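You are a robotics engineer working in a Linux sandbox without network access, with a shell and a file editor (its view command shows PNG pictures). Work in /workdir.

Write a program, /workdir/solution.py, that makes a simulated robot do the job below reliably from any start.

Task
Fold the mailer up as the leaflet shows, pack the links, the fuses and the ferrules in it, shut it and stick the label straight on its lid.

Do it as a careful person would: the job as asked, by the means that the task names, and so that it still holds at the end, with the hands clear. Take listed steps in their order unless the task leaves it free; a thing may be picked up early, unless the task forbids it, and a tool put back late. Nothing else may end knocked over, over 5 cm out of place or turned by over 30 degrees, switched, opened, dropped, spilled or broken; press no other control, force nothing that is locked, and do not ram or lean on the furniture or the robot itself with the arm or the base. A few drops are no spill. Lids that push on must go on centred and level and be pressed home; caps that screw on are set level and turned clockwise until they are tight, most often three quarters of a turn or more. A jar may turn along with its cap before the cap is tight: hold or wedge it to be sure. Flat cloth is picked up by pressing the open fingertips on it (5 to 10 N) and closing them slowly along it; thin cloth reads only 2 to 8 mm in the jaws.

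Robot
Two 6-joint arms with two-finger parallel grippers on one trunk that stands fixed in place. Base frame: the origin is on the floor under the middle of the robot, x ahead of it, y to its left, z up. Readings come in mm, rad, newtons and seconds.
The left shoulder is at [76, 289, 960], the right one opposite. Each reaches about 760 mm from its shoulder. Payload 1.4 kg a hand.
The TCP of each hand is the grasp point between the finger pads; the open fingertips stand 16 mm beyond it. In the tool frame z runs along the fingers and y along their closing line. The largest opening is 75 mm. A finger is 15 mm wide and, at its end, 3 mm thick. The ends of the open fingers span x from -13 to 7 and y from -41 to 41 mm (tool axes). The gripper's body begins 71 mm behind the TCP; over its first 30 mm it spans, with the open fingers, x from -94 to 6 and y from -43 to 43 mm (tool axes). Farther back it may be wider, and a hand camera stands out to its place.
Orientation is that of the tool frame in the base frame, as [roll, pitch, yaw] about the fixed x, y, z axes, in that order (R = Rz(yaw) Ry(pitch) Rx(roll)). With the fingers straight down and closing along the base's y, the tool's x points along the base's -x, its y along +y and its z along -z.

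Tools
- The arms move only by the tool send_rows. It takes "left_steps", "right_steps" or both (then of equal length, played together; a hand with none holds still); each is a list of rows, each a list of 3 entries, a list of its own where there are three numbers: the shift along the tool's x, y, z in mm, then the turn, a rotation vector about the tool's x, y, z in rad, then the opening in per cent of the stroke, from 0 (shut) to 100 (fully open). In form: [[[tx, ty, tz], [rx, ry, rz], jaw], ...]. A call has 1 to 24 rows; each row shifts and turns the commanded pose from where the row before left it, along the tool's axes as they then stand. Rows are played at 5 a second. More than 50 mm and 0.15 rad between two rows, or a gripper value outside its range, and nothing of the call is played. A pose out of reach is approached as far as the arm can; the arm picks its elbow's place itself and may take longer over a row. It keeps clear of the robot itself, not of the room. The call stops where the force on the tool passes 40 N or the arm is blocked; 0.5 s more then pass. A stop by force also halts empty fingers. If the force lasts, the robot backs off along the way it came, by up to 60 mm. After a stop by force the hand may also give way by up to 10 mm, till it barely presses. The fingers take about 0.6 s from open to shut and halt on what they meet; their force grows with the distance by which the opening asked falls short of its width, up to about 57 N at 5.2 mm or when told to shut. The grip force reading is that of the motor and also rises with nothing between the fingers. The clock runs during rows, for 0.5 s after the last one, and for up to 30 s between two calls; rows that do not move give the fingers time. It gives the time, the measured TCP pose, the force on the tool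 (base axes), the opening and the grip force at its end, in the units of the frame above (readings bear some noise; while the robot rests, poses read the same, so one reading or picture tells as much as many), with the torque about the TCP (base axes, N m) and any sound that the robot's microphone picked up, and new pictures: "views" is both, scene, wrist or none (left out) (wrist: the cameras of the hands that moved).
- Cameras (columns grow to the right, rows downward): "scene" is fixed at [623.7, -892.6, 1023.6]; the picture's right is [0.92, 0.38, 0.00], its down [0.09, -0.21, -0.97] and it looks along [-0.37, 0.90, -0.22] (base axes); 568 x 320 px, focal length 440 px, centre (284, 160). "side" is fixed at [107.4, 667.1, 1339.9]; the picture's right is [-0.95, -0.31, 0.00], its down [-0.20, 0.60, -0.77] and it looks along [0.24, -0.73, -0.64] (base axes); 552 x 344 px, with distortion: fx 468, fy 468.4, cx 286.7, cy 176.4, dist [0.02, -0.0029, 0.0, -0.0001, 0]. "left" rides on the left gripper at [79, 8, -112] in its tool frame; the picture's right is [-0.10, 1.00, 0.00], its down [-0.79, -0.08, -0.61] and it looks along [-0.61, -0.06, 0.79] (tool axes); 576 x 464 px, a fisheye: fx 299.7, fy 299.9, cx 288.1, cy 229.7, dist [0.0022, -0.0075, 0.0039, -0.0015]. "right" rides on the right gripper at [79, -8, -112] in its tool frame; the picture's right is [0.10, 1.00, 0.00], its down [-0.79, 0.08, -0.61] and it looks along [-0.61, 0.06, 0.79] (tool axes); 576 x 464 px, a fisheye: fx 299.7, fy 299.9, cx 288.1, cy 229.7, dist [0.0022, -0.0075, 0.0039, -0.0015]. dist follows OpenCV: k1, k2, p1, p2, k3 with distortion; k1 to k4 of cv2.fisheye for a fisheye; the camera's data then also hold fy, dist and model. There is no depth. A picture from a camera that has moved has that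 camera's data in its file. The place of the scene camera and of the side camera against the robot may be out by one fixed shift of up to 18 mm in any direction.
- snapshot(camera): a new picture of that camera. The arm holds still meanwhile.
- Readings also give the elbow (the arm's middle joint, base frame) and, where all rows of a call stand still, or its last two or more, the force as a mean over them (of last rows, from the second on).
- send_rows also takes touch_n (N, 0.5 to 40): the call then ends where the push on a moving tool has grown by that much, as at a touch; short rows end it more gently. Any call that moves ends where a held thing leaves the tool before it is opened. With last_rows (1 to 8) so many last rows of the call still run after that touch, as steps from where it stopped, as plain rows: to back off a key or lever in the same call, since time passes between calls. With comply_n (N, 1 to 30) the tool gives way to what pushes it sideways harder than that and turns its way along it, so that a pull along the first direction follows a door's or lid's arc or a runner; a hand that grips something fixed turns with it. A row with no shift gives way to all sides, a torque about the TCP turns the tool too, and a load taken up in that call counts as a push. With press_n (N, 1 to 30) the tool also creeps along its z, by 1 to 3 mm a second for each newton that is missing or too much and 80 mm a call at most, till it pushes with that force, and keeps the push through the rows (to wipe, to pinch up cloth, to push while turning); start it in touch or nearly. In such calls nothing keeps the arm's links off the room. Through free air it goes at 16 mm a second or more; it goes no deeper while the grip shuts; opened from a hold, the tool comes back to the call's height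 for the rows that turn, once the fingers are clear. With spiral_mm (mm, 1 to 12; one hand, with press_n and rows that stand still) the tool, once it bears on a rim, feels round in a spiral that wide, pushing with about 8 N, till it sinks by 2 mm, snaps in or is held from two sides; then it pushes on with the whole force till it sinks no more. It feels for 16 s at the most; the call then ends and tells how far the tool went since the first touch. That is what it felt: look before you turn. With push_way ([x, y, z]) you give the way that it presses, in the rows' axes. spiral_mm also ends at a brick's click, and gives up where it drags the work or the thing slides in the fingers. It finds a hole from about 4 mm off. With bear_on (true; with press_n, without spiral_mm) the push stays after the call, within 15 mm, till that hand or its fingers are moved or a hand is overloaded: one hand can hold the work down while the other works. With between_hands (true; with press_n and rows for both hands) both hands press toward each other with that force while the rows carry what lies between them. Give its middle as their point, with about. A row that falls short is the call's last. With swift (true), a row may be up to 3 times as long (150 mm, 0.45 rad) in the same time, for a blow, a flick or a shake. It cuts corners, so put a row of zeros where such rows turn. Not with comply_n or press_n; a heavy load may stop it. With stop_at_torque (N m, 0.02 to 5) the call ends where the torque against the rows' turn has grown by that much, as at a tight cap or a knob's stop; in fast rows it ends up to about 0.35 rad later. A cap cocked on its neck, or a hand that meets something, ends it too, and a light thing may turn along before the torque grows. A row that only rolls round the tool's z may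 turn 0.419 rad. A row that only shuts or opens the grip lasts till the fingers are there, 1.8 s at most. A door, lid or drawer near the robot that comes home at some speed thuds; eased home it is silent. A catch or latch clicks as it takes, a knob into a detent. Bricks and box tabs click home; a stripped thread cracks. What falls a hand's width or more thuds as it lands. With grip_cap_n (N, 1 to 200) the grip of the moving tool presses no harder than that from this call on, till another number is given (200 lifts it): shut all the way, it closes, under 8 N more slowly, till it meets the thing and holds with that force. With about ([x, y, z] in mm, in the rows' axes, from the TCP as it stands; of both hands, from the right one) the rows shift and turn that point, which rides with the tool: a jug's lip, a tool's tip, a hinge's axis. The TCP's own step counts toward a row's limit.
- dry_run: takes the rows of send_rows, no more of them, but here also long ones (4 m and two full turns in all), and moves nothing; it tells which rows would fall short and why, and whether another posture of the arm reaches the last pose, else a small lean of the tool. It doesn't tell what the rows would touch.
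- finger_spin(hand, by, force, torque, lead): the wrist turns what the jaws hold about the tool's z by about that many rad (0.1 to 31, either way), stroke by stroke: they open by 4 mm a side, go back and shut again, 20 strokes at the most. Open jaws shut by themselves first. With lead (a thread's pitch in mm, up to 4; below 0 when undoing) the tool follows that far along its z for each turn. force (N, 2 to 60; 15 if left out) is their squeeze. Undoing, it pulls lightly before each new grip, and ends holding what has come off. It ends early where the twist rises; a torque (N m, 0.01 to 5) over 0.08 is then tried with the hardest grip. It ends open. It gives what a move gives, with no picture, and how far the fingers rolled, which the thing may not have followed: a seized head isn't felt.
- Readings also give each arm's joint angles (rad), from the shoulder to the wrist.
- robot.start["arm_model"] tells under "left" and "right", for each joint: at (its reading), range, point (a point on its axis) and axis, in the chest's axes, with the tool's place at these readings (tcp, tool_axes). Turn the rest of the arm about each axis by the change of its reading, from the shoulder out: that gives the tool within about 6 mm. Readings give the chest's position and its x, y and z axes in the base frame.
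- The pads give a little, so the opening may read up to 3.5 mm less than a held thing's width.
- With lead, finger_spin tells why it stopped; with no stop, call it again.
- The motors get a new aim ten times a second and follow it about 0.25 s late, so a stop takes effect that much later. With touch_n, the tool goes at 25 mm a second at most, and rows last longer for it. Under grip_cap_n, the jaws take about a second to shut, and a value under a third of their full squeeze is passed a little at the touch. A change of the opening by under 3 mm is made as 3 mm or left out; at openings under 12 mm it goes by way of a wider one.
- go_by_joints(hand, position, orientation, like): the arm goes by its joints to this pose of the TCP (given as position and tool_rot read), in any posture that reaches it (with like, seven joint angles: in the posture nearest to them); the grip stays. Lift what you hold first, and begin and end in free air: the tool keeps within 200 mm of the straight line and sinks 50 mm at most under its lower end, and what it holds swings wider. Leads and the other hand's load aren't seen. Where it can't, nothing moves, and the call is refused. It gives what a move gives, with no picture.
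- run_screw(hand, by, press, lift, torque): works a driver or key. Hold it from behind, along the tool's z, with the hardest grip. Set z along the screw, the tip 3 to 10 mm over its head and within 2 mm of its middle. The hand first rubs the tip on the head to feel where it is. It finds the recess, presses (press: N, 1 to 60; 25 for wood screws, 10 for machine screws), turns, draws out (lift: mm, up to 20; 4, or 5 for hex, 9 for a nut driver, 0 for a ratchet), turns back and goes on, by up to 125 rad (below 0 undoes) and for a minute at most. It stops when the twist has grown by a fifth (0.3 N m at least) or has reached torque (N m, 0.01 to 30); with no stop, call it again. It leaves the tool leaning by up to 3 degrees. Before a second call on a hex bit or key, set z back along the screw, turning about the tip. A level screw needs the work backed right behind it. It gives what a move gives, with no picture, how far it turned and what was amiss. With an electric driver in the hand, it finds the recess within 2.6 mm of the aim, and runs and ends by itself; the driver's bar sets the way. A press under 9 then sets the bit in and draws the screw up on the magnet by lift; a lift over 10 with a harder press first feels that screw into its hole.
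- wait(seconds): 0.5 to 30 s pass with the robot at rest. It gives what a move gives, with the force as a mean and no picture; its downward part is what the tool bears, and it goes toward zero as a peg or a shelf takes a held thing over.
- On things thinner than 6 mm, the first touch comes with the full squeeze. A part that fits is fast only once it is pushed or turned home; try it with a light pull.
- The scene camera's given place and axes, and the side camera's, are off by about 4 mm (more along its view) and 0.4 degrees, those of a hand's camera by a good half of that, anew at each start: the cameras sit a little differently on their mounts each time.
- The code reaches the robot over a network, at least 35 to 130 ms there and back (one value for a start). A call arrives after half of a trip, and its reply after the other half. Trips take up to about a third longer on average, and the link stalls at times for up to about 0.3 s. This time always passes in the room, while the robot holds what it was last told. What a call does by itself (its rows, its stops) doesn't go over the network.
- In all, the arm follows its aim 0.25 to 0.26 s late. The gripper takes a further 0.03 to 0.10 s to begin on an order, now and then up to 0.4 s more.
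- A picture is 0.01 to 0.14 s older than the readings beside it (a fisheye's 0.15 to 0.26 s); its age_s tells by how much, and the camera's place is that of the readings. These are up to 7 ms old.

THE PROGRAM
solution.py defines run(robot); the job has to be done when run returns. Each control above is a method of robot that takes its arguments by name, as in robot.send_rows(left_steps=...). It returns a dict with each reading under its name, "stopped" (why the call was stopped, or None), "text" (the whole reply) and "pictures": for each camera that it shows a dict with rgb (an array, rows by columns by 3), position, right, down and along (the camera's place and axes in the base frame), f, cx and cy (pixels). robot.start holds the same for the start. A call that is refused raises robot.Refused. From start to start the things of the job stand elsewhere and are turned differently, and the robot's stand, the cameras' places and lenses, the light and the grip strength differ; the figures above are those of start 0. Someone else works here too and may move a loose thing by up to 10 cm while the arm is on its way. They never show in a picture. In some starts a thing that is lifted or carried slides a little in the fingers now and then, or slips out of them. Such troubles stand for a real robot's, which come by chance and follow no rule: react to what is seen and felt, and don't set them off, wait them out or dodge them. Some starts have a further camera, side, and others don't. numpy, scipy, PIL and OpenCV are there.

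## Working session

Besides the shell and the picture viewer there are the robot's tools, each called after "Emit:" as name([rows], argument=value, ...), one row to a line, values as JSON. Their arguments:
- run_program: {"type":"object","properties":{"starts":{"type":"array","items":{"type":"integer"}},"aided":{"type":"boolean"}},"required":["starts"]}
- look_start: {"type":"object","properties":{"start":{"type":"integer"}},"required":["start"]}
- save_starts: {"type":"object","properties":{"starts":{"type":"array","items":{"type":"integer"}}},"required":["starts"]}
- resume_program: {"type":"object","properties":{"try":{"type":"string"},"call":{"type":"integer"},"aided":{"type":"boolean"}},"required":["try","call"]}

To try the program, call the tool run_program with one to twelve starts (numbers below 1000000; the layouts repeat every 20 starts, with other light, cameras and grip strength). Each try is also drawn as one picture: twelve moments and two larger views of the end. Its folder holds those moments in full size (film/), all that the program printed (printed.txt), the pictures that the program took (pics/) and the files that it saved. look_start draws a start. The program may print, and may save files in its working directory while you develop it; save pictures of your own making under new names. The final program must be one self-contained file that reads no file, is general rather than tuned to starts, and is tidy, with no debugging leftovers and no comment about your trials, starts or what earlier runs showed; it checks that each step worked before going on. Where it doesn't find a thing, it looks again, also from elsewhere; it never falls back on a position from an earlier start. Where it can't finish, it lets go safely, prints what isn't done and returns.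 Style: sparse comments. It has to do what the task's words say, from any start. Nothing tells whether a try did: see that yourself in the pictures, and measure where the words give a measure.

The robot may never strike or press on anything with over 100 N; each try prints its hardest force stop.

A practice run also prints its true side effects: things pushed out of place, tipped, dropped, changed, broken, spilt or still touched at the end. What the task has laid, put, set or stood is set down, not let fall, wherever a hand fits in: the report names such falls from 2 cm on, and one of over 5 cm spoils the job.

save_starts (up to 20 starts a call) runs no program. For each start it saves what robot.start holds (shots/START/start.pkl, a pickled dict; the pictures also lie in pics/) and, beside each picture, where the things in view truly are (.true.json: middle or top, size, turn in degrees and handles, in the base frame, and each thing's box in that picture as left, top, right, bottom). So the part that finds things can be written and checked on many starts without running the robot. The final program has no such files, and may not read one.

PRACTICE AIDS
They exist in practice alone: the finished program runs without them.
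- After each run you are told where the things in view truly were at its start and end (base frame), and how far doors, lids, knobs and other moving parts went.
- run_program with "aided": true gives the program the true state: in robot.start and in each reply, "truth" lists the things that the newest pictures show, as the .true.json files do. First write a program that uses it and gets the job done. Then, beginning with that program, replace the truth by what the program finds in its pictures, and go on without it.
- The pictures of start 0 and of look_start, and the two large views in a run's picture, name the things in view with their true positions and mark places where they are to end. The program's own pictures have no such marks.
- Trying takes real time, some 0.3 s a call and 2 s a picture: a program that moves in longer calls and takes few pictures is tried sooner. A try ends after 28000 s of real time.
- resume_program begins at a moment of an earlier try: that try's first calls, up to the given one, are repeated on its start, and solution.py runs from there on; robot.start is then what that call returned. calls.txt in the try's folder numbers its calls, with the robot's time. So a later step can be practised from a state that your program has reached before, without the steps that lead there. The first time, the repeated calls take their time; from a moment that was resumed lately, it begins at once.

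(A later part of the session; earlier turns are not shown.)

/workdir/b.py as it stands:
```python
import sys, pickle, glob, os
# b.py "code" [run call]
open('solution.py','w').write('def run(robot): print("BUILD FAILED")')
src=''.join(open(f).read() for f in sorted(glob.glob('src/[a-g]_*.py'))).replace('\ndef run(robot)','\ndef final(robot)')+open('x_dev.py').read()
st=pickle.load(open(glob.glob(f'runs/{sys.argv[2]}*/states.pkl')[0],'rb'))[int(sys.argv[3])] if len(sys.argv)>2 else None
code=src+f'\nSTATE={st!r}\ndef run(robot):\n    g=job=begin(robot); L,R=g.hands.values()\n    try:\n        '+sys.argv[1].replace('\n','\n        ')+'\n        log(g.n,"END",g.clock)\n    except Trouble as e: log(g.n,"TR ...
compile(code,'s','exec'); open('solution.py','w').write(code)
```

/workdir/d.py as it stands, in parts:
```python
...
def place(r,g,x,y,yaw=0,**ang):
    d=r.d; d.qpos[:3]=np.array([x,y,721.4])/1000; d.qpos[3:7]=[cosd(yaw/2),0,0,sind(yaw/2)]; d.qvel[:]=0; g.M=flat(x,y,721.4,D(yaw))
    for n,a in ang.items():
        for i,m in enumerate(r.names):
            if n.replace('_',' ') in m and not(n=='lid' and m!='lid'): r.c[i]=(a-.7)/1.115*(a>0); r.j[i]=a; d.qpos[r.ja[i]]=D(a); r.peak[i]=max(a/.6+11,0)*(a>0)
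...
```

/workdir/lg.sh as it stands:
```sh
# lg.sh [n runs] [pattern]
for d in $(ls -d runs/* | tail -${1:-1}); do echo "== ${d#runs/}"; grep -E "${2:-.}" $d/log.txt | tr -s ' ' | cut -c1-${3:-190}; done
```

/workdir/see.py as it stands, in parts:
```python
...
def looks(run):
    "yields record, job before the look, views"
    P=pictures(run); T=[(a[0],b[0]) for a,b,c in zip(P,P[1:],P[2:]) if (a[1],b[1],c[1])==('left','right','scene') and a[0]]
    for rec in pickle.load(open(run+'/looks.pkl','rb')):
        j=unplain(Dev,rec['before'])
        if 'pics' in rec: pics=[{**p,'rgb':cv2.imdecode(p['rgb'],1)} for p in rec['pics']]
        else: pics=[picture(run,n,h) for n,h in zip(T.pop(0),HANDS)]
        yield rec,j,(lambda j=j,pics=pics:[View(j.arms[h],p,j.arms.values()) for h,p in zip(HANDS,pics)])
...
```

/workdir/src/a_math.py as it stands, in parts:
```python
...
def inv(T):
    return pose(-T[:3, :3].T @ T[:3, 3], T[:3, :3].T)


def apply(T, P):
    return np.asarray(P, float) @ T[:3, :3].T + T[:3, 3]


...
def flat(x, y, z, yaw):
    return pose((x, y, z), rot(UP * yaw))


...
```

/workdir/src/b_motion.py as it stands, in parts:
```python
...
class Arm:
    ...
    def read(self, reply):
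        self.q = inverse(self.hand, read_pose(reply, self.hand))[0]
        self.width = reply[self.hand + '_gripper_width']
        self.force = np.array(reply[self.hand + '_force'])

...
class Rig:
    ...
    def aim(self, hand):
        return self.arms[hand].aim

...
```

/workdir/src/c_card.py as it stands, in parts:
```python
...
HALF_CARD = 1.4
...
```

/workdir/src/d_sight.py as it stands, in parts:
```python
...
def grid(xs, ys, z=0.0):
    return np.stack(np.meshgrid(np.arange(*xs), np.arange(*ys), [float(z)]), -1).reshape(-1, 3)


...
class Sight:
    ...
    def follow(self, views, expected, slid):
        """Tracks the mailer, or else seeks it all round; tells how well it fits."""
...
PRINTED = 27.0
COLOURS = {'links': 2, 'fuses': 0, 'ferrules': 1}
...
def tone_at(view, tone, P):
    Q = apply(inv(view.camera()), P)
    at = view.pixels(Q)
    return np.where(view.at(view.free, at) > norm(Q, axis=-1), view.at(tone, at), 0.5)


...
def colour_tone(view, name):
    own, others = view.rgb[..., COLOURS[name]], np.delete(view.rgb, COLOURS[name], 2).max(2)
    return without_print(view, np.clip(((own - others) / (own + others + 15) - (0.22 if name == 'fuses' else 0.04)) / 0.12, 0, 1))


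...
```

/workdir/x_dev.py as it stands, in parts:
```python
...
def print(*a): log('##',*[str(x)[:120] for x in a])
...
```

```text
truly, at the start (base frame, mm): mailer middle [354.0, -14.0, 721.0], turned -70.0 degrees; links middle [528.0, -247.0, 737.0], turned 12.0 degrees; mailer inside top [358.0, -13.0, 723.0], turned -70.0 degrees; fuses middle [544.0, -324.0, 737.0], turned 12.0 degrees; ferrules middle [560.0, -400.0, 737.0], turned 12.0 degrees; label middle [451.0, 272.0, 795.0], turned -90.0 degrees; label feeder middle [497.0, 272.0, 757.0], turned -90.0 degrees; mailer left inner wall middle [287.0, 170.0, 721.0], turned to -0.0 degrees (shut 90.0, open 0.0); mailer left wall top middle [300.0, 134.0, 721.0], turned to -0.0 degrees (shut 90.0, open 0.0); mailer left lid wing middle [482.0, 137.0, 721.0], turned to 0.0 degrees (shut 90.0, open 0.0); mailer left back ear middle [399.0, 112.0, 721.0], turned to 0.0 degrees (shut 90.0, open 0.0); mailer left outer wall middle [313.0, 98.0, 721.0], turned to -0.0 degrees (shut 90.0, open 0.0); spares board middle [536.0, -325.0, 724.0], turned -78.0 degrees
truly, at the end (base frame, mm): mailer middle [387.0, -40.0, 721.0], turned -91.0 degrees; links middle [390.0, -42.0, 731.0], turned -1.0 degrees; mailer inside top [391.0, -40.0, 723.0], turned -91.0 degrees; fuses middle [390.0, -41.0, 747.0], turned 0.0 degrees; ferrules middle [388.0, -42.0, 763.0], turned -1.0 degrees; label middle [385.0, -60.0, 792.0], turned -91.0 degrees; mailer left wall top middle [388.0, 40.0, 792.0], turned to 94.3 degrees (shut 90.0, open 0.0); mailer right wall top middle [386.0, -120.0, 792.0], turned to 93.8 degrees (shut 90.0, open 0.0); mailer left outer wall middle [388.0, 44.0, 757.0], turned to 89.6 degrees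 (shut 90.0, open 0.0); mailer left front ear middle [359.0, 41.0, 756.0], turned to 89.5 degrees (shut 90.0, open 0.0); mailer left lid wing middle [390.0, 33.0, 764.0], turned to 89.2 degrees (shut 90.0, open 0.0); mailer right outer wall middle [385.0, -123.0, 757.0], turned to 89.6 degrees (shut 90.0, open 0.0); mailer left inner wall middle [388.0, 37.0, 757.0], turned to 85.1 degrees (shut 90.0, open 0.0); mailer right front ear middle [356.0, -119.0, 756.0], turned to 89.5 degrees (shut 90.0, open 0.0); mailer right lid wing middle [388.0, -110.0, 764.0], turned to 93.8 degrees (shut 90.0, open 0.0); mailer right inner wall middle [386.0, -116.0, 757.0], turned to 85.6 degrees (shut 90.0, open 0.0)
truly, parts that move: mailer left inner wall turns from 90 (shut) to 0 (open) degrees: -0 at the start, -0 to 125.2 on the way, 85.1 at the end; mailer left wall top turns from 90 (shut) to 0 (open) degrees: -0 at the start, -0.7 to 94.6 on the way, 94.3 at the end; mailer left lid wing turns from 90 (shut) to 0 (open) degrees: 0 at the start, 0 to 149.6 on the way, 89.2 at the end; mailer left back ear turns from 90 (shut) to 0 (open) degrees: 0 at the start, -53.7 to 154.7 on the way, 89.5 at the end; mailer left outer wall turns from 90 (shut) to 0 (open) degrees: -0 at the start, -0 to 90.4 on the way, 89.6 at the end; mailer right front ear turns from 90 (shut) to 0 (open) degrees: -0 at the start, -31.8 to 166.3 on the way, 89.5 at the end; mailer right outer wall turns from 90 (shut) to 0 (open) degrees: -0 at the start, -1.7 to 90.4 on the way, 89.6 at the end; mailer right wall top turns from 90 (shut) to 0 (open) degrees: -0 at the start, -0.7 to 94.3 on the way, 93.8 at the end

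start 116: the program ran to its end; ended at 799 s after 429 calls; force stops 0; side effects: none; picture: runs/141_start116/film.png
truly, at the start (base frame, mm): mailer middle [324.0, 10.0, 721.0], turned -87.0 degrees; links middle [565.0, -179.0, 737.0], turned -4.0 degrees; mailer inside top [328.0, 10.0, 723.0], turned -87.0 degrees; fuses middle [560.0, -257.0, 737.0], turned -4.0 degrees; ferrules middle [554.0, -334.0, 737.0], turned -4.0 degrees; label middle [441.0, 424.0, 795.0], turned -91.0 degrees; mailer left back ear middle [404.0, 117.0, 721.0], turned to 0.0 degrees (shut 90.0, open 0.0); mailer left outer wall middle [318.0, 129.0, 721.0], turned to -0.0 degrees (shut 90.0, open 0.0); mailer left wall top middle [316.0, 168.0, 721.0], turned to -0.0 degrees (shut 90.0, open 0.0); mailer left inner wall middle [314.0, 206.0, 721.0], turned to -0.0 degrees (shut 90.0, open 0.0); mailer left lid wing middle [491.0, 117.0, 721.0], turned to 0.0 degrees (shut 90.0, open 0.0); mailer back wall middle [411.0, 15.0, 721.0], turned to -0.0 degrees (shut 90.0, open 0.0); mailer left front ear middle [233.0, 109.0, 721.0], turned to -0.0 degrees (shut 90.0, open 0.0); mailer lid middle [496.0, 19.0, 721.0], turned to -0.0 degrees (shut 90.0, open 0.0); mailer front wall middle [237.0, 6.0, 721.0], turned to 0.0 degrees (shut 90.0, open 0.0); mailer right back ear middle [414.0, -88.0, 721.0], turned to 0.0 degrees (shut 90.0, open 0.0)
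truly, at the end (base frame, mm): mailer middle [379.0, -15.0, 721.0], turned -91.0 degrees; links middle [389.0, -15.0, 731.0], turned 0.0 degrees; mailer inside top [383.0, -15.0, 723.0], turned -91.0 degrees; fuses middle [386.0, -15.0, 747.0], turned -1.0 degrees; ferrules middle [386.0, -15.0, 763.0], turned 0.0 degrees; label middle [377.0, -35.0, 792.0], turned -91.0 degrees; mailer left wall top middle [381.0, 65.0, 792.0], turned to 94.3 degrees (shut 90.0, open 0.0); mailer right wall top middle [378.0, -95.0, 792.0], turned to 94.1 degrees (shut 90.0, open 0.0); mailer left outer wall middle [381.0, 69.0, 757.0], turned to 89.6 degrees (shut 90.0, open 0.0); mailer left front ear middle [352.0, 66.0, 756.0], turned to 89.5 degrees (shut 90.0, open 0.0); mailer left lid wing middle [383.0, 57.0, 764.0], turned to 91.3 degrees (shut 90.0, open 0.0); mailer right outer wall middle [378.0, -98.0, 757.0], turned to 89.6 degrees (shut 90.0, open 0.0); mailer left inner wall middle [381.0, 62.0, 757.0], turned to 85.1 degrees (shut 90.0, open 0.0); mailer right front ear middle [349.0, -94.0, 756.0], turned to 89.5 degrees (shut 90.0, open 0.0); mailer right lid wing middle [380.0, -87.0, 764.0], turned to 90.0 degrees (shut 90.0, open 0.0); mailer right inner wall middle [378.0, -91.0, 757.0], turned to 85.3 degrees (shut 90.0, open 0.0)
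truly, parts that move: mailer left back ear turns from 90 (shut) to 0 (open) degrees: 0 at the start, -54.5 to 161.8 on the way, 89.5 at the end; mailer left outer wall turns from 90 (shut) to 0 (open) degrees: -0 at the start, -0 to 90.4 on the way, 89.6 at the end; mailer left wall top turns from 90 (shut) to 0 (open) degrees: -0 at the start, -0.8 to 94.5 on the way, 94.3 at the end; mailer left inner wall turns from 90 (shut) to 0 (open) degrees: -0 at the start, -0 to 129.7 on the way, 85.1 at the end; mailer left lid wing turns from 90 (shut) to 0 (open) degrees: 0 at the start, 0 to 154.1 on the way, 91.3 at the end; mailer back wall turns from 90 (shut) to 0 (open) degrees: -0 at the start, -0 to 156 on the way, 91.1 at the end; mailer left front ear turns from 90 (shut) to 0 (open) degrees: -0 at the start, -38 to 168.8 on the way, 89.5 at the end; mailer lid turns from 90 (shut) to 0 (open) degrees: -0 at the start, -5 to 91.5 on the way, 91.5 at the end

start 117: the program ran to its end; ended at 798 s after 414 calls; force stops 0; side effects: none; picture: runs/141_start117/film.png
truly, at the start (base frame, mm): mailer middle [381.0, 100.0, 721.0], turned -63.0 degrees; links middle [595.0, -335.0, 737.0], turned -93.0 degrees; mailer inside top [385.0, 102.0, 723.0], turned -63.0 degrees; fuses middle [517.0, -331.0, 737.0], turned -93.0 degrees; ferrules middle [439.0, -327.0, 737.0], turned -93.0 degrees; label middle [446.0, 470.0, 795.0], turned -91.0 degrees; mailer front wall middle [304.0, 60.0, 721.0], turned to 0.0 degrees (shut 90.0, open 0.0); mailer left front ear middle [258.0, 152.0, 721.0], turned to -0.0 degrees (shut 90.0, open 0.0); mailer left outer wall middle [326.0, 206.0, 721.0], turned to -0.0 degrees (shut 90.0, open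 0.0); mailer right front ear middle [352.0, -31.0, 721.0], turned to -0.0 degrees (shut 90.0, open 0.0); mailer left wall top middle [309.0, 240.0, 721.0], turned to -0.0 degrees (shut 90.0, open 0.0); mailer back wall middle [458.0, 140.0, 721.0], turned to -0.0 degrees (shut 90.0, open 0.0); mailer left back ear middle [410.0, 230.0, 721.0], turned to 0.0 degrees (shut 90.0, open 0.0); mailer right outer wall middle [436.0, -6.0, 721.0], turned to -0.0 degrees (shut 90.0, open 0.0); mailer left inner wall middle [291.0, 274.0, 721.0], turned to -0.0 degrees (shut 90.0, open 0.0); mailer right back ear middle [504.0, 48.0, 721.0], turned to 0.0 degrees (shut 90.0, open 0.0)
truly, at the end (base frame, mm): mailer middle [390.0, -9.0, 721.0], turned -87.0 degrees; links middle [401.0, -7.0, 731.0], turned -176.0 degrees; mailer inside top [394.0, -9.0, 723.0], turned -87.0 degrees; fuses middle [396.0, -9.0, 747.0], turned -176.0 degrees; ferrules middle [394.0, -9.0, 763.0], turned -176.0 degrees; label middle [386.0, -29.0, 792.0], turned -86.0 degrees; mailer left wall top middle [386.0, 71.0, 792.0], turned to 93.1 degrees (shut 90.0, open 0.0); mailer right wall top middle [394.0, -89.0, 792.0], turned to 91.2 degrees (shut 90.0, open 0.0); mailer left outer wall middle [386.0, 74.0, 757.0], turned to 89.6 degrees (shut 90.0, open 0.0); mailer right outer wall middle [395.0, -92.0, 757.0], turned to 89.6 degrees (shut 90.0, open 0.0); mailer left front ear middle [357.0, 70.0, 756.0], turned to 89.5 degrees (shut 90.0, open 0.0); mailer left lid wing middle [389.0, 63.0, 764.0], turned to 89.2 degrees (shut 90.0, open 0.0); mailer right front ear middle [365.0, -90.0, 756.0], turned to 89.5 degrees (shut 90.0, open 0.0); mailer left inner wall middle [387.0, 67.0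, 758.0], turned to 86.4 degrees (shut 90.0, open 0.0); mailer right inner wall middle [394.0, -85.0, 758.0], turned to 88.2 degrees (shut 90.0, open 0.0); mailer right lid wing middle [396.0, -79.0, 764.0], turned to 94.4 degrees (shut 90.0, open 0.0)
truly, parts that move: mailer front wall turns from 90 (shut) to 0 (open) degrees: 0 at the start, 0 to 152.6 on the way, 89.3 at the end; mailer left front ear turns from 90 (shut) to 0 (open) degrees: -0 at the start, -42.3 to 168.8 on the way, 89.5 at the end; mailer left outer wall turns from 90 (shut) to 0 (open) degrees: -0 at the start, -0 to 90.4 on the way, 89.6 at the end; mailer right front ear turns from 90 (shut) to 0 (open) degrees: -0 at the start, -42.3 to 167.7 on the way, 89.5 at the end; mailer left wall top turns from 90 (shut) to 0 (open) degrees: -0 at the start, -1 to 93.2 on the way, 93.1 at the end; mailer back wall turns from 90 (shut) to 0 (open) degrees: -0 at the start, -1.4 to 155.3 on the way, 91.1 at the end; mailer left back ear turns from 90 (shut) to 0 (open) degrees: 0 at the start, -52.3 to 160.2 on the way, 89.5 at the end; mailer right outer wall turns from 90 (shut) to 0 (open) degrees: -0 at the start, -0.6 to 90.4 on the way, 89.6 at the end

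start 118: the program ran to its end; ended at 795 s after 418 calls; force stops 0; side effects: none; picture: runs/141_start118/film.png
truly, at the start (base frame, mm): mailer middle [373.0, -69.0, 721.0], turned -83.0 degrees; links middle [608.0, -224.0, 737.0], turned 0.0 degrees; mailer inside top [377.0, -69.0, 723.0], turned -83.0 degrees; fuses middle [608.0, -302.0, 737.0], turned 0.0 degrees; ferrules middle [608.0, -380.0, 737.0], turned 0.0 degrees; label middle [484.0, 376.0, 795.0], turned -91.0 degrees; mailer left front ear middle [276.0, 22.0, 721.0], turned to -0.0 degrees (shut 90.0, open 0.0); mailer left wall top middle [354.0, 87.0, 721.0], turned to -0.0 degrees (shut 90.0, open 0.0); mailer left outer wall middle [359.0, 49.0, 721.0], turned to -0.0 degrees (shut 90.0, open 0.0); mailer left inner wall middle [350.0, 125.0, 721.0], turned to -0.0 degrees (shut 90.0, open 0.0); mailer front wall middle [287.0, -80.0, 721.0], turned to 0.0 degrees (shut 90.0, open 0.0); mailer left back ear middle [446.0, 43.0, 721.0], turned to 0.0 degrees (shut 90.0, open 0.0); mailer back wall middle [460.0, -59.0, 721.0], turned to -0.0 degrees (shut 90.0, open 0.0); mailer right front ear middle [301.0, -182.0, 721.0], turned to -0.0 degrees (shut 90.0, open 0.0); mailer left lid wing middle [532.0, 49.0, 721.0], turned to 0.0 degrees (shut 90.0, open 0.0); mailer right outer wall middle [388.0, -188.0, 721.0], turned to -0.0 degrees (shut 90.0, open 0.0)
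truly, at the end (base frame, mm): mailer middle [382.0, -15.0, 721.0], turned -92.0 degrees; links middle [387.0, -17.0, 731.0], turned -1.0 degrees; mailer inside top [386.0, -15.0, 723.0], turned -92.0 degrees; fuses middle [389.0, -17.0, 747.0], turned 0.0 degrees; ferrules middle [387.0, -17.0, 763.0], turned 0.0 degrees; label middle [383.0, -35.0, 792.0], turned -92.0 degrees; mailer left wall top middle [384.0, 66.0, 792.0], turned to 91.3 degrees (shut 90.0, open 0.0); mailer right wall top middle [379.0, -95.0, 793.0], turned to 86.9 degrees (shut 90.0, open 0.0); mailer left outer wall middle [384.0, 69.0, 757.0], turned to 89.6 degrees (shut 90.0, open 0.0); mailer right outer wall middle [379.0, -98.0, 757.0], turned to 89.6 degrees (shut 90.0, open 0.0); mailer left front ear middle [355.0, 66.0, 756.0], turned to 89.5 degrees (shut 90.0, open 0.0); mailer left lid wing middle [386.0, 57.0, 764.0], turned to 89.8 degrees (shut 90.0, open 0.0); mailer right front ear middle [350.0, -94.0, 756.0], turned to 89.5 degrees (shut 90.0, open 0.0); mailer left inner wall middle [384.0, 62.0, 758.0], turned to 88.1 degrees (shut 90.0, open 0.0); mailer right inner wall middle [379.0, -91.0, 758.0], turned to 92.5 degrees (shut 90.0, open 0.0); mailer right lid wing middle [382.0, -85.0, 764.0], turned to 93.9 degrees (shut 90.0, open 0.0)
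truly, parts that move: mailer left front ear turns from 90 (shut) to 0 (open) degrees: -0 at the start, -40.2 to 167.3 on the way, 89.5 at the end; mailer left wall top turns from 90 (shut) to 0 (open) degrees: -0 at the start, -1 to 91.4 on the way, 91.3 at the end; mailer left outer wall turns from 90 (shut) to 0 (open) degrees: -0 at the start, -0 to 90.4 on the way, 89.6 at the end; mailer left inner wall turns from 90 (shut) to 0 (open) degrees: -0 at the start, -0 to 124.5 on the way, 88.1 at the end; mailer front wall turns from 90 (shut) to 0 (open) degrees: 0 at the start, 0 to 152 on the way, 89.3 at the end; mailer left back ear turns from 90 (shut) to 0 (open) degrees: 0 at the start, -53.6 to 162.4 on the way, 89.5 at the end; mailer back wall turns from 90 (shut) to 0 (open) degrees: -0 at the start, -0.8 to 155.7 on the way, 91.1 at the end; mailer right front ear turns from 90 (shut) to 0 (open) degrees: -0 at the start, -40.2 to 168.1 on the way, 89.5 at the end

start 119: the program ran to its end; ended at 828 s after 457 calls; force stops 0; side effects: none; picture: runs/141_start119/film.png
truly, at the start (base frame, mm): mailer middle [256.0, 53.0, 721.0], turned -61.0 degrees; links middle [487.0, -166.0, 737.0], turned -3.0 degrees; mailer inside top [260.0, 55.0, 723.0], turned -61.0 degrees; fuses middle [483.0, -244.0, 737.0], turned -3.0 degrees; ferrules middle [480.0, -322.0, 737.0], turned -3.0 degrees; label middle [385.0, 390.0, 795.0], turned -89.0 degrees; mailer right inner wall middle [351.0, -118.0, 721.0], turned to -0.0 degrees (shut 90.0, open 0.0); mailer right wall top middle [332.0, -85.0, 721.0], turned to -0.0 degrees (shut 90.0, open 0.0); mailer back wall middle [332.0, 95.0, 721.0], turned to -0.0 degrees (shut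 90.0, open 0.0); spares board middle [475.0, -243.0, 724.0], turned -93.0 degrees; mailer right outer wall middle [314.0, -51.0, 721.0], turned to -0.0 degrees (shut 90.0, open 0.0); mailer lid middle [407.0, 136.0, 721.0], turned to -0.0 degrees (shut 90.0, open 0.0); mailer left back ear middle [281.0, 184.0, 721.0], turned to 0.0 degrees (shut 90.0, open 0.0); mailer right back ear middle [381.0, 4.0, 721.0], turned to 0.0 degrees (shut 90.0, open 0.0); mailer right front ear middle [231.0, -78.0, 721.0], turned to -0.0 degrees (shut 90.0, open 0.0); mailer left lid wing middle [359.0, 222.0, 721.0], turned to 0.0 degrees (shut 90.0, open 0.0)
truly, at the end (base frame, mm): mailer middle [389.0, -3.0, 721.0], turned -89.0 degrees; links middle [395.0, -5.0, 731.0], turned 1.0 degrees; mailer inside top [393.0, -3.0, 723.0], turned -89.0 degrees; fuses middle [393.0, -7.0, 747.0], turned 1.0 degrees; ferrules middle [394.0, -7.0, 763.0], turned 0.0 degrees; label middle [386.0, -24.0, 792.0], turned -89.0 degrees; mailer right wall top middle [390.0, -83.0, 792.0], turned to 91.4 degrees (shut 90.0, open 0.0); mailer left wall top middle [388.0, 78.0, 792.0], turned to 93.1 degrees (shut 90.0, open 0.0); mailer right outer wall middle [390.0, -86.0, 757.0], turned to 89.6 degrees (shut 90.0, open 0.0); mailer right front ear middle [361.0, -83.0, 756.0], turned to 89.5 degrees (shut 90.0, open 0.0); mailer left outer wall middle [388.0, 81.0, 757.0], turned to 89.6 degrees (shut 90.0, open 0.0); mailer right lid wing middle [392.0, -73.0, 764.0], turned to 94.2 degrees (shut 90.0, open 0.0); mailer right inner wall middle [390.0, -79.0, 758.0], turned to 88.0 degrees (shut 90.0, open 0.0); mailer left front ear middle [359.0, 77.0, 756.0], turned to 89.5 degrees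 (shut 90.0, open 0.0); mailer left lid wing middle [390.0, 69.0, 764.0], turned to 91.9 degrees (shut 90.0, open 0.0); mailer left inner wall middle [388.0, 74.0, 758.0], turned to 86.3 degrees (shut 90.0, open 0.0)
truly, parts that move: mailer right inner wall turns from 90 (shut) to 0 (open) degrees: -0 at the start, -0 to 127 on the way, 88 at the end; mailer right wall top turns from 90 (shut) to 0 (open) degrees: -0 at the start, -0.7 to 91.8 on the way, 91.4 at the end; mailer back wall turns from 90 (shut) to 0 (open) degrees: -0 at the start, -1.3 to 154.3 on the way, 91.1 at the end; mailer right outer wall turns from 90 (shut) to 0 (open) degrees: -0 at the start, -2.4 to 90.4 on the way, 89.6 at the end; mailer lid turns from 90 (shut) to 0 (open) degrees: -0 at the start, -10 to 91.5 on the way, 91.5 at the end; mailer left back ear turns from 90 (shut) to 0 (open) degrees: 0 at the start, -50.3 to 161 on the way, 89.5 at the end; mailer right back ear turns from 90 (shut) to 0 (open) degrees: 0 at the start, -50.2 to 164.7 on the way, 89.5 at the end; mailer right front ear turns from 90 (shut) to 0 (open) degrees: -0 at the start, -39.5 to 167.6 on the way, 89.5 at the end
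```

```bash
cd /workdir && python3 an.py 11
```

```text
== 141_start100 448 TROUBLE the mailer was moved LbackE:20/23/164 RbackE:92 RfrontE:102 Rinner:25/50 LfrontE:100 Linner:26/52 links:-10,-3,10,1,0 fuses:-5,-5,26,3,0 ferrules:-8,-3,42,1,0 tuck:60/102 Rwing:93 Lwing:93
   [212 fold_ear l -1 False] 219 look LfrontE=100 LbackE=98 | e4,3,1 LfrontE-16(3)
   [289 pack r fuses] 292 spot fuses 10,11,0,2
   [289 pack r fuses] 297 spot fuses 10,11,0,2
   [316 pack r ferrules] 319 spot ferrules 13,10,0,1
   [316 pack r ferrules] 322 spot ferrules 12,9,0,2
   [316 pack r ferrules] 324 spot ferrules 14,10,0,2
   [391 shut_lid r] ## Trying again: the lid stands at 75 degrees
   [414 shut_lid r] ## Trying again: the mailer was moved
   [429 shut_lid r] ## Trying again: the mailer was moved
   [444 shut_lid r] 448 TROUBLE the mailer was moved
== 141_start110 426 END 774.4 LbackE:19/23/164 RbackE:98 RfrontE:100 Rinner:25/50 LfrontE:172 Linner:25/45 links:5,-2,10,1,0 fuses:4,-3,26,1,0 ferrules:3,-1,42,1,0 tuck:58/88 Rwing:92 Lwing:94 label:-1,-22,71,-90,2
   [391 peel_label l] 395 spot label -12,1,0,-1
== 141_start111 430 END 788.6 LbackE:23/25/162 RbackE:96 RfrontE:99 Rinner:25/48 LfrontE:99 Linner:22/42 links:5,-2,10,0,0 fuses:7,-2,26,0,0 ferrules:5,-2,42,0,0 tuck:58/88 Rwing:96 Lwing:94 label:-3,-19,71,-90,3
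   [206 fold_ear l -1 False] 212 look LfrontE=99 LbackE=96 | e-2,6,1 LfrontE-12(4)
   [394 peel_label l] 397 spot label -12,10,0,2
   [394 peel_label l] 399 spot label -13,11,0,1
== 141_start112 437 END 840.4 LbackE:23/24/92 RbackE:93 RfrontE:99 Rinner:25/49 LfrontE:99 Linner:24/46 links:9,0,10,2,0 fuses:12,-1,26,0,0 ferrules:10,0,42,1,0 tuck:58/88 Rwing:93 Lwing:92 label:-11,-14,71,-89,3
   [255 pack r links] 258 spot links -12,-7,0,0
   [255 pack r links] 260 spot links -15,-6,0,-1
   [279 pack r fuses] 282 spot fuses -15,-4,0,0
   [279 pack r fuses] 284 spot fuses -17,-4,0,-1
   [303 pack r ferrules] 306 spot ferrules -16,-8,0,0
   [303 pack r ferrules] 308 spot ferrules -19,-7,0,0
== 141_start113 449 END 803.7 LbackE:22/24/94 RbackE:93 RfrontE:100 Rinner:25/48 LfrontE:100 Linner:25/47 links:4,-3,10,0,0 fuses:3,-1,26,0,0 ferrules:3,-1,42,-1,0 tuck:58/88 Rwing:89 Lwing:89 label:1,-21,71,-91,3
== 141_start114 430 END 798.2 LbackE:18/23/94 RbackE:94 RfrontE:100 Rinner:25/50 LfrontE:103 Linner:25/50 links:6,-3,10,0,0 fuses:6,-2,26,1,0 ferrules:3,-1,42,1,0 tuck:59/88 Rwing:92 Lwing:90 label:7,-24,71,-90,3
   [296 pack r ferrules] 299 spot ferrules -5,-11,0,0
== 141_start115 425 END 812.8 LbackE:22/25 RbackE:94 RfrontE:99 Rinner:24/46 LfrontE:100 Linner:25/46 links:4,-2,10,0,0 fuses:5,-1,26,0,0 ferrules:2,-2,42,0,0 tuck:60/88 Rwing:94 Lwing:89 label:-2,-20,71,-90,3
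   [196 fold_ear l -1 False] 202 look LfrontE=100 | e0,1,0 LfrontE-13(2)
== 141_start116 429 END 799.2 LbackE:22/24/162 RbackE:94 RfrontE:100 Rinner:25/51 LfrontE:100 Linner:26/51 links:9,-1,10,1,0 fuses:7,-1,26,1,0 ferrules:6,-1,42,1,0 tuck:59/88 Rwing:90 Lwing:91 label:-2,-20,71,-90,3
== 141_start117 414 END 797.8 LbackE:18/23/160 RbackE:99 RfrontE:100 Rinner:26/52 LfrontE:100 Linner:26/51 links:12,1,10,-179,0 fuses:7,-1,26,-179,0 ferrules:4,-1,42,-179,0 tuck:58/88 Rwing:94 Lwing:89 label:-5,-20,71,-89,3
   [199 fold_ear l -1 False] 205 look LfrontE=100 LbackE=95 | e-1,-1,0 LfrontE-16(2)
== 141_start118 418 END 795.0 LbackE:23/24/96 RbackE:92 RfrontE:100 Rinner:26/50 LfrontE:99 Linner:26/48 links:4,-3,10,1,0 fuses:6,-3,26,1,0 ferrules:5,-3,42,1,0 tuck:60/88 Rwing:94 Lwing:90 label:2,-20,71,-90,3
   [380 peel_label l] 382 spot label -15,11,0,2
   [380 peel_label l] 385 spot label -17,13,0,3
   [380 peel_label l] 387 spot label -21,12,0,2
== 141_start119 457 END 827.8 LbackE:25/25 links:6,-1,10,0,0 fuses:4,-5,26,0,0 ferrules:6,-5,42,-1,0 RfrontE:100 Rinner:24/49 LfrontE:100 Linner:24/48 tuck:61/88 Rwing:95 Lwing:92 label:-3,-21,71,-90,3
```

```bash
cd /workdir; sed -n '/grip_lid/,$p' runs/141_start100/log.txt | tr -s ' ' | cut -c1-170; grep -h -A3 "shut_lid" runs/141_start11[0-9]/log.txt | grep look | tr -s ' ' | cut -c1-75 | paste - - | cut -c1-150
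```

```text
340 grip_lid l t=612
 343 look | e1,6,1 FIT0.27 Rtop+7
346 fold_tuck r t=621
 353 look box376,5,-4,0 tuck=60 | e3,7,0 FIT0.29 tuck-1(17)
357 grip_front_wall l t=643
 360 look | e1,7,1 FIT0.28
363 fold_wing r t=651
 370 look lid=-5 Rwing=93 | e3,7,0 FIT0.29 Rwing+2(13) Rtop+7
374 grip_front_wall r t=682
 377 look lid=-1 | e2,5,0 Rtop+7 Rinner-7
380 fold_wing l t=691
 387 look box381,2,-4,0 lid=-4 Lwing=93 | e3,5,1 FIT0.25 Lwing+1(12) Rtop+7 Rinner-7
391 shut_lid r t=722
 394 look lid=-1 fuses@-4,1,26,2,0 | e3,6,1 FIT0.29 Rtop+7
 402 look box373,-1,-4,0 back=91 lid=75 tuck=102 fuses@-5,-2,26,4,0 ferrules@-7,0,42,1,0 | e2,7,2 lid-0(92) tuck-3(13) Rtop+7 Rinner-7
## Trying again: the lid stands at 75 degrees
403 withdraw l t=760
405 withdraw r t=764
 413 look | e1,6,1 lid-1(222)? tuck-3(54)? Rtop+7 Rinner-7
414 shut_lid r t=774
 417 look box377,64,-3,0 | e2,6,0 Rtop+7 Rinner-7
## Trying again: the mailer was moved
418 withdraw l t=778
420 withdraw r t=784
 428 look box381,69,-1,0 links@-10,-3,10,1,0 | e1,6,0 lid-1(198)? tuck-3(62)? Rtop+8
429 shut_lid r t=792
 432 look box392,136,0,0 lid=80 tuck=99 ferrules@-8,-3,42,1,0 | e0,7,1 Rtop+8 Rinner-7
## Trying again: the mailer was moved
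433 withdraw l t=797
435 withdraw r t=802
 443 look box394,139,2,0 fuses@-5,-5,26,3,0 | e0,6,0 lid-3(190)? tuck-2(58)? Rtop+8
444 shut_lid r t=810
 447 look box385,194,0,0 | e-1,7,0 FIT0.27 Rtop+8 Rinner-7
448 TROUBLE the mailer was moved
 381 look lid=-1 | e-2,1,1 FIT0.28	 389 look box391,-10,-2,0 back=91 lid=92 tuck=88 | e-2,-1,1 lid-7(165) tuck
 382 look box389,-8,-1,0 lid=-1 | e-1,7,1 FIT0.29	 392 look box402,-14,-1,0 lid=92 tuck=88 | e-3,7,1 lid-1(139) tuck-1(24)
 392 look lid=-1 | e-2,-2,0 FIT0.28 Rtop+8	 400 look box402,-12,0,0 back=91 lid=92 tuck=88 | e-5,-2,0 lid-2(138) tuck-
 404 look lid=-1 | e2,0,0 FIT0.30	 412 look box380,-7,0,0 back=91 lid=92 tuck=88 | e2,-2,0 lid-7(169) tuck+4(
 385 look lid=-1 | e3,-5,0	 393 look box384,-3,0,0 back=91 lid=92 tuck=88 | e1,-6,0 lid-3(170) tuck+1(
 380 look lid=-1 | e0,2,0	 388 look box388,-40,-1,0 back=91 lid=92 tuck=88 | e-1,1,0 lid-7(153) tuck+
 384 look box386,-10,0,0 lid=-1 links@9,-1,10,1,0 fuses@7,-1,26,1,0 ferrule	 392 look box380,-15,-1,0 lid=92 tuck=88 | e1,3,1 lid-4(165) tuck+2(22)
 369 look box385,-5,2,0 lid=-1 | e0,0,0 FIT0.27	 377 look box391,-9,3,0 lid=92 tuck=88 | e-2,0,0 lid-3(156) tuck+1(14)
 370 look lid=-1 | e-2,7,1 FIT0.28 Rtop+5	 378 look box383,-15,-2,0 back=91 lid=92 tuck=88 | e-4,7,2 lid-6(165) tuck+
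 412 look lid=-1 | e-2,-3,0 FIT0.28	 420 look box390,-3,0,0 lid=92 tuck=88 | e-3,-4,1 lid-4(159) tuck+2(18)
```

```bash
cd /workdir && sed -n '/pack r links/,/grip_lid/p' runs/141_start100/log.txt | grep -E "look|spot" | tr -s ' ' | cut -c1-110; python3 - <<'EOF'
import pickle
print([k for k in pickle.load(open('/workdir/runs/141_start100/states.pkl','rb')) if 385<k<420])
EOF
python3 b.py "g.fix=0; stepwise(g); shut(g)" 141_start100 391
```

```text
 268 spot links 5,10,0,2 
 270 spot links 7,9,0,4 
 276 look links@-12,-1,96,-2,1 | e3,8,1 Rtop+7 Rinner-7
 284 look links@-8,-1,10,1,0 | e3,7,1 Rtop+7 Rinner-7
 288 look | e3,7,1 Rtop+7 Rinner-7
 292 spot fuses 10,11,0,2 
 295 spot fuses 8,9,0,2 
 297 spot fuses 10,11,0,2 
 303 look fuses@-8,-3,94,1,0 | e2,7,1 Rtop+7 Rinner-7
 311 look fuses@-5,-1,26,2,0 | e2,7,1 Rtop+7 Rinner-7
 315 look | e2,7,1 Rtop+7 Rinner-7
 319 spot ferrules 13,10,0,1 
 322 spot ferrules 12,9,0,2 
 324 spot ferrules 14,10,0,2 
 330 look ferrules@-18,-1,97,0,1 | e2,6,1 FIT0.29 Rtop+7 Rinner-7
 338 look ferrules@-12,-1,42,0,0 | e3,6,1 Rtop+7 Rinner-7
[388, 389, 390, 391, 392, 395, 397, 398, 399, 400, 403, 404, 405, 406, 407, 408, 411, 414, 415, 418, 419]
```

Emit:
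resume_program(try="141_start100", call=391, aided=true)

```text
start 100: the program ran to its end; ended at 771 s after 26 calls; force stops 0; side effects: none; picture: runs/142_start100/film.png
truly, at the start (base frame, mm): mailer middle [279.0, 31.0, 721.0], turned -111.0 degrees; links middle [483.0, -191.0, 737.0], turned 5.0 degrees; mailer inside top [283.0, 29.0, 723.0], turned -111.0 degrees; fuses middle [489.0, -269.0, 737.0], turned 5.0 degrees; ferrules middle [495.0, -346.0, 737.0], turned 5.0 degrees; label middle [397.0, 340.0, 795.0], turned -91.0 degrees; mailer left outer wall middle [321.0, 142.0, 721.0], turned to -0.0 degrees (shut 90.0, open 0.0); mailer left wall top middle [335.0, 178.0, 721.0], turned to -0.0 degrees (shut 90.0, open 0.0); mailer left back ear middle [395.0, 97.0, 721.0], turned to 0.0 degrees (shut 90.0, open 0.0); mailer left front ear middle [235.0, 157.0, 721.0], turned to -0.0 degrees (shut 90.0, open 0.0); mailer left inner wall middle [348.0, 214.0, 721.0], turned to -0.0 degrees (shut 90.0, open 0.0); mailer back wall middle [361.0, 0.0, 721.0], turned to -0.0 degrees (shut 90.0, open 0.0); mailer front wall middle [198.0, 61.0, 721.0], turned to 0.0 degrees (shut 90.0, open 0.0); mailer left lid wing middle [474.0, 62.0, 721.0], turned to 0.0 degrees (shut 90.0, open 0.0); mailer lid middle [441.0, -30.0, 721.0], turned to -0.0 degrees (shut 90.0, open 0.0); mailer right back ear middle [323.0, -96.0, 721.0], turned to 0.0 degrees (shut 90.0, open 0.0)
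truly, at the end (base frame, mm): mailer middle [369.0, -1.0, 721.0], turned -96.0 degrees; links middle [363.0, -1.0, 731.0], turned -4.0 degrees; mailer inside top [373.0, -2.0, 723.0], turned -96.0 degrees; fuses middle [367.0, -2.0, 747.0], turned -3.0 degrees; ferrules middle [363.0, -1.0, 763.0], turned -6.0 degrees; label middle [397.0, 340.0, 795.0], turned -91.0 degrees; mailer lid middle [371.0, -2.0, 805.0], turned to 75.0 degrees (shut 90.0, open 0.0); mailer tuck flap middle [322.0, 4.0, 785.0], turned to 102.0 degrees (shut 90.0, open 0.0); mailer right wall top middle [361.0, -81.0, 793.0], turned to 84.8 degrees (shut 90.0, open 0.0); mailer right lid wing middle [358.0, -71.0, 779.0], turned to 92.7 degrees (shut 90.0, open 0.0); mailer front wall middle [318.0, 4.0, 757.0], turned to 89.6 degrees (shut 90.0, open 0.0); mailer right inner wall middle [361.0, -77.0, 759.0], turned to 94.6 degrees (shut 90.0, open 0.0); mailer right front ear middle [332.0, -78.0, 756.0], turned to 89.5 degrees (shut 90.0, open 0.0); mailer left wall top middle [378.0, 78.0, 792.0], turned to 93.9 degrees (shut 90.0, open 0.0); mailer right outer wall middle [360.0, -84.0, 757.0], turned to 89.6 degrees (shut 90.0, open 0.0); mailer left lid wing middle [373.0, 69.0, 779.0], turned to 92.5 degrees (shut 90.0, open 0.0)
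truly, parts that move: mailer left outer wall turns from 90 (shut) to 0 (open) degrees: -0 at the start, -0 to 90.5 on the way, 89.6 at the end; mailer left wall top turns from 90 (shut) to 0 (open) degrees: -0 at the start, -0.7 to 94.6 on the way, 93.9 at the end; mailer left back ear turns from 90 (shut) to 0 (open) degrees: 0 at the start, -41.9 to 164.4 on the way, 89.5 at the end; mailer left front ear turns from 90 (shut) to 0 (open) degrees: -0 at the start, -41.7 to 168.9 on the way, 89.5 at the end; mailer left inner wall turns from 90 (shut) to 0 (open) degrees: -0 at the start, -0 to 129 on the way, 85.4 at the end; mailer back wall turns from 90 (shut) to 0 (open) degrees: -0 at the start, -1.4 to 152 on the way, 91.1 at the end; mailer front wall turns from 90 (shut) to 0 (open) degrees: 0 at the start, 0 to 152.4 on the way, 89.6 at the end; mailer left lid wing turns from 90 (shut) to 0 (open) degrees: 0 at the start, 0 to 156 on the way, 92.5 at the end
```

```bash
cd /workdir && ./lg.sh 1 . 150
```

```text
== 142_start100
391 shut_lid r t=722
 392 approach r e-1,1,-3 F-6,-2,-2 w60 lid=-1 fuses@-4,1,26,2,0
 393 approach r e2,-3,-1 F-6,-3,-3 w60 
 395 look | e3,7,1 FIT0.29 Rtop+7
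 397 shut_lid r e0,-1,0 F-1,0,1 w60 
 398 shut_lid r e-2,1,-3 F4,2,3 w60 lid=4 tuck=81
 399 shut_lid r e-1,1,-4 F3,1,2 w54 lid=7 tuck=96
 400 shut_lid r e2,2,-2 F1,-1,3 w47 back=91 lid=12 tuck=99
 401 shut_lid r e4,2,2 F4,2,3 w47 lid=18
 402 shut_lid r e2,1,1 F3,1,3 w50 lid=28
 403 shut_lid r e1,2,1 F2,3,5 w45 lid=35 tuck=109
 404 shut_lid r e5,3,1 F0,2,2 w42 lid=31 tuck=128
 405 shut_lid r e9,2,6 F0,1,1 w35 tuck=140
 406 shut_lid r e9,2,7 F2,1,3 w35 lid=37
 407 shut_lid r e9,2,9 F1,1,3 w36 lid=47
 408 shut_lid r e5,2,2 F0,0,1 w52 lid=56 tuck=110
 409 shut_lid r e13,2,3 F2,1,4 w62 lid=64
 410 shut_lid r e26,-1,8 F1,0,8 w63 
 411 shut_lid r e26,1,11 F-1,-3,20 w63 ferrules@-10,0,45,0,7
 413 shut_lid r e8,-2,4 F3,2,-2 w62 box369,-1,-6,0 lid=78 tuck=100 fuses@-2,-1,26,3,0 ferrules@-6,-1,42,0,0
 414 shut_lid r e-4,3,-4 F0,-1,-2 w62 lid=75
 416 look | e2,8,1 lid+1(80) tuck-5(6) Rtop+7 Rinner-7
417 TROUBLE the lid stands at 76 degrees
```

```bash
cd /workdir; cat > t.py <<'EOF'
exec(open("/workdir/see.py").read())
for run in sorted(glob.glob('runs/141_*')+glob.glob('runs/136_*')):
    out=[]
    try: L=list(looks(run))
    except Exception as e: print(run,'no data'); continue
    for rec,j,views in L:
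        r=j.hands[RIGHT]
        if norm(r.place(r.aim)-(2,0,92))>12 or r.aim.jaw!=60: continue
        T=rec['true']; B=flat(*T['mailer']['centre'][:2],721.4,math.radians(T['mailer']['yaw']+90))
        ins=[n for n in COLOURS if norm(apply(inv(B),T[n]['centre'])[:2])<40]
        if not ins or any(o.startswith(ins[-1][:2]) for o in out): continue
        n=ins[-1]; V=views(); j.sight.follow(V,{},6); v=V[1]
        top=HALF_CARD+16*len(ins); P=grid((-44,66,1),(-66,67,2),top)
        t=(tone_at(v,colour_tone(v,n),apply(j.box,P))>0.6).reshape(67,-1); wide=t.sum(0)*2
        far=np.flatnonzero(wide>0.5*PRINTED).max()-44; true=apply(inv(B),T[n]['centre'])[0]
        out.append(f'{n[:2]} {true:.0f}/{far-38-true:+.0f} n{(wide>.5*PRINTED).sum()}')
    print(run[5:],*out,sep='  ')
EOF
./r t.py
```

```text
runs/136_start20 no data
136_start30  li 4/-1 n51  fu 2/+1 n66  fe -1/-0 n76
136_start34  li 8/-1 n55  fu 9/-1 n71  fe 7/-2 n79
runs/136_start35 no data
runs/136_start44 no data
runs/136_start62 no data
136_start71  li 4/-1 n49  fu 5/-1 n66  fe 4/-2 n76
136_start72  li 9/-1 n55  fu 7/+0 n68  fe 12/-2 n85
136_start73  li 7/-0 n54  fu 6/+0 n67  fe 8/-1 n80
136_start78  li 6/-2 n51  fu 7/-1 n67  fe 6/-2 n78
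141_start100  li -8/-0 n40  fu -5/-0 n54  fe -12/-0 n64
141_start110  li 5/-1 n51  fu 4/-1 n65  fe 3/-1 n77
141_start111  li 5/-1 n52  fu 7/-1 n67  fe 5/-1 n79
141_start112  li 9/-1 n50  fu 12/-1 n73  fe 12/-2 n84
141_start113  li 4/-1 n54  fu 5/-1 n67  fe 5/-1 n80
141_start114  li 6/+0 n52  fu 6/-1 n67  fe 6/-2 n79
141_start115  li 4/-0 n52  fu 5/-0 n67  fe 2/-0 n77
141_start116  li 11/-3 n53  fu 9/-2 n66  fe 8/-2 n81
141_start117  li 12/-2 n51  fu 7/+0 n64  fe 4/+0 n77
141_start118  li 4/-1 n48  fu 6/-0 n68  fe 5/-2 n77
141_start119  li 6/-1 n53  fu 4/+1 n68  fe 6/+0 n80
```

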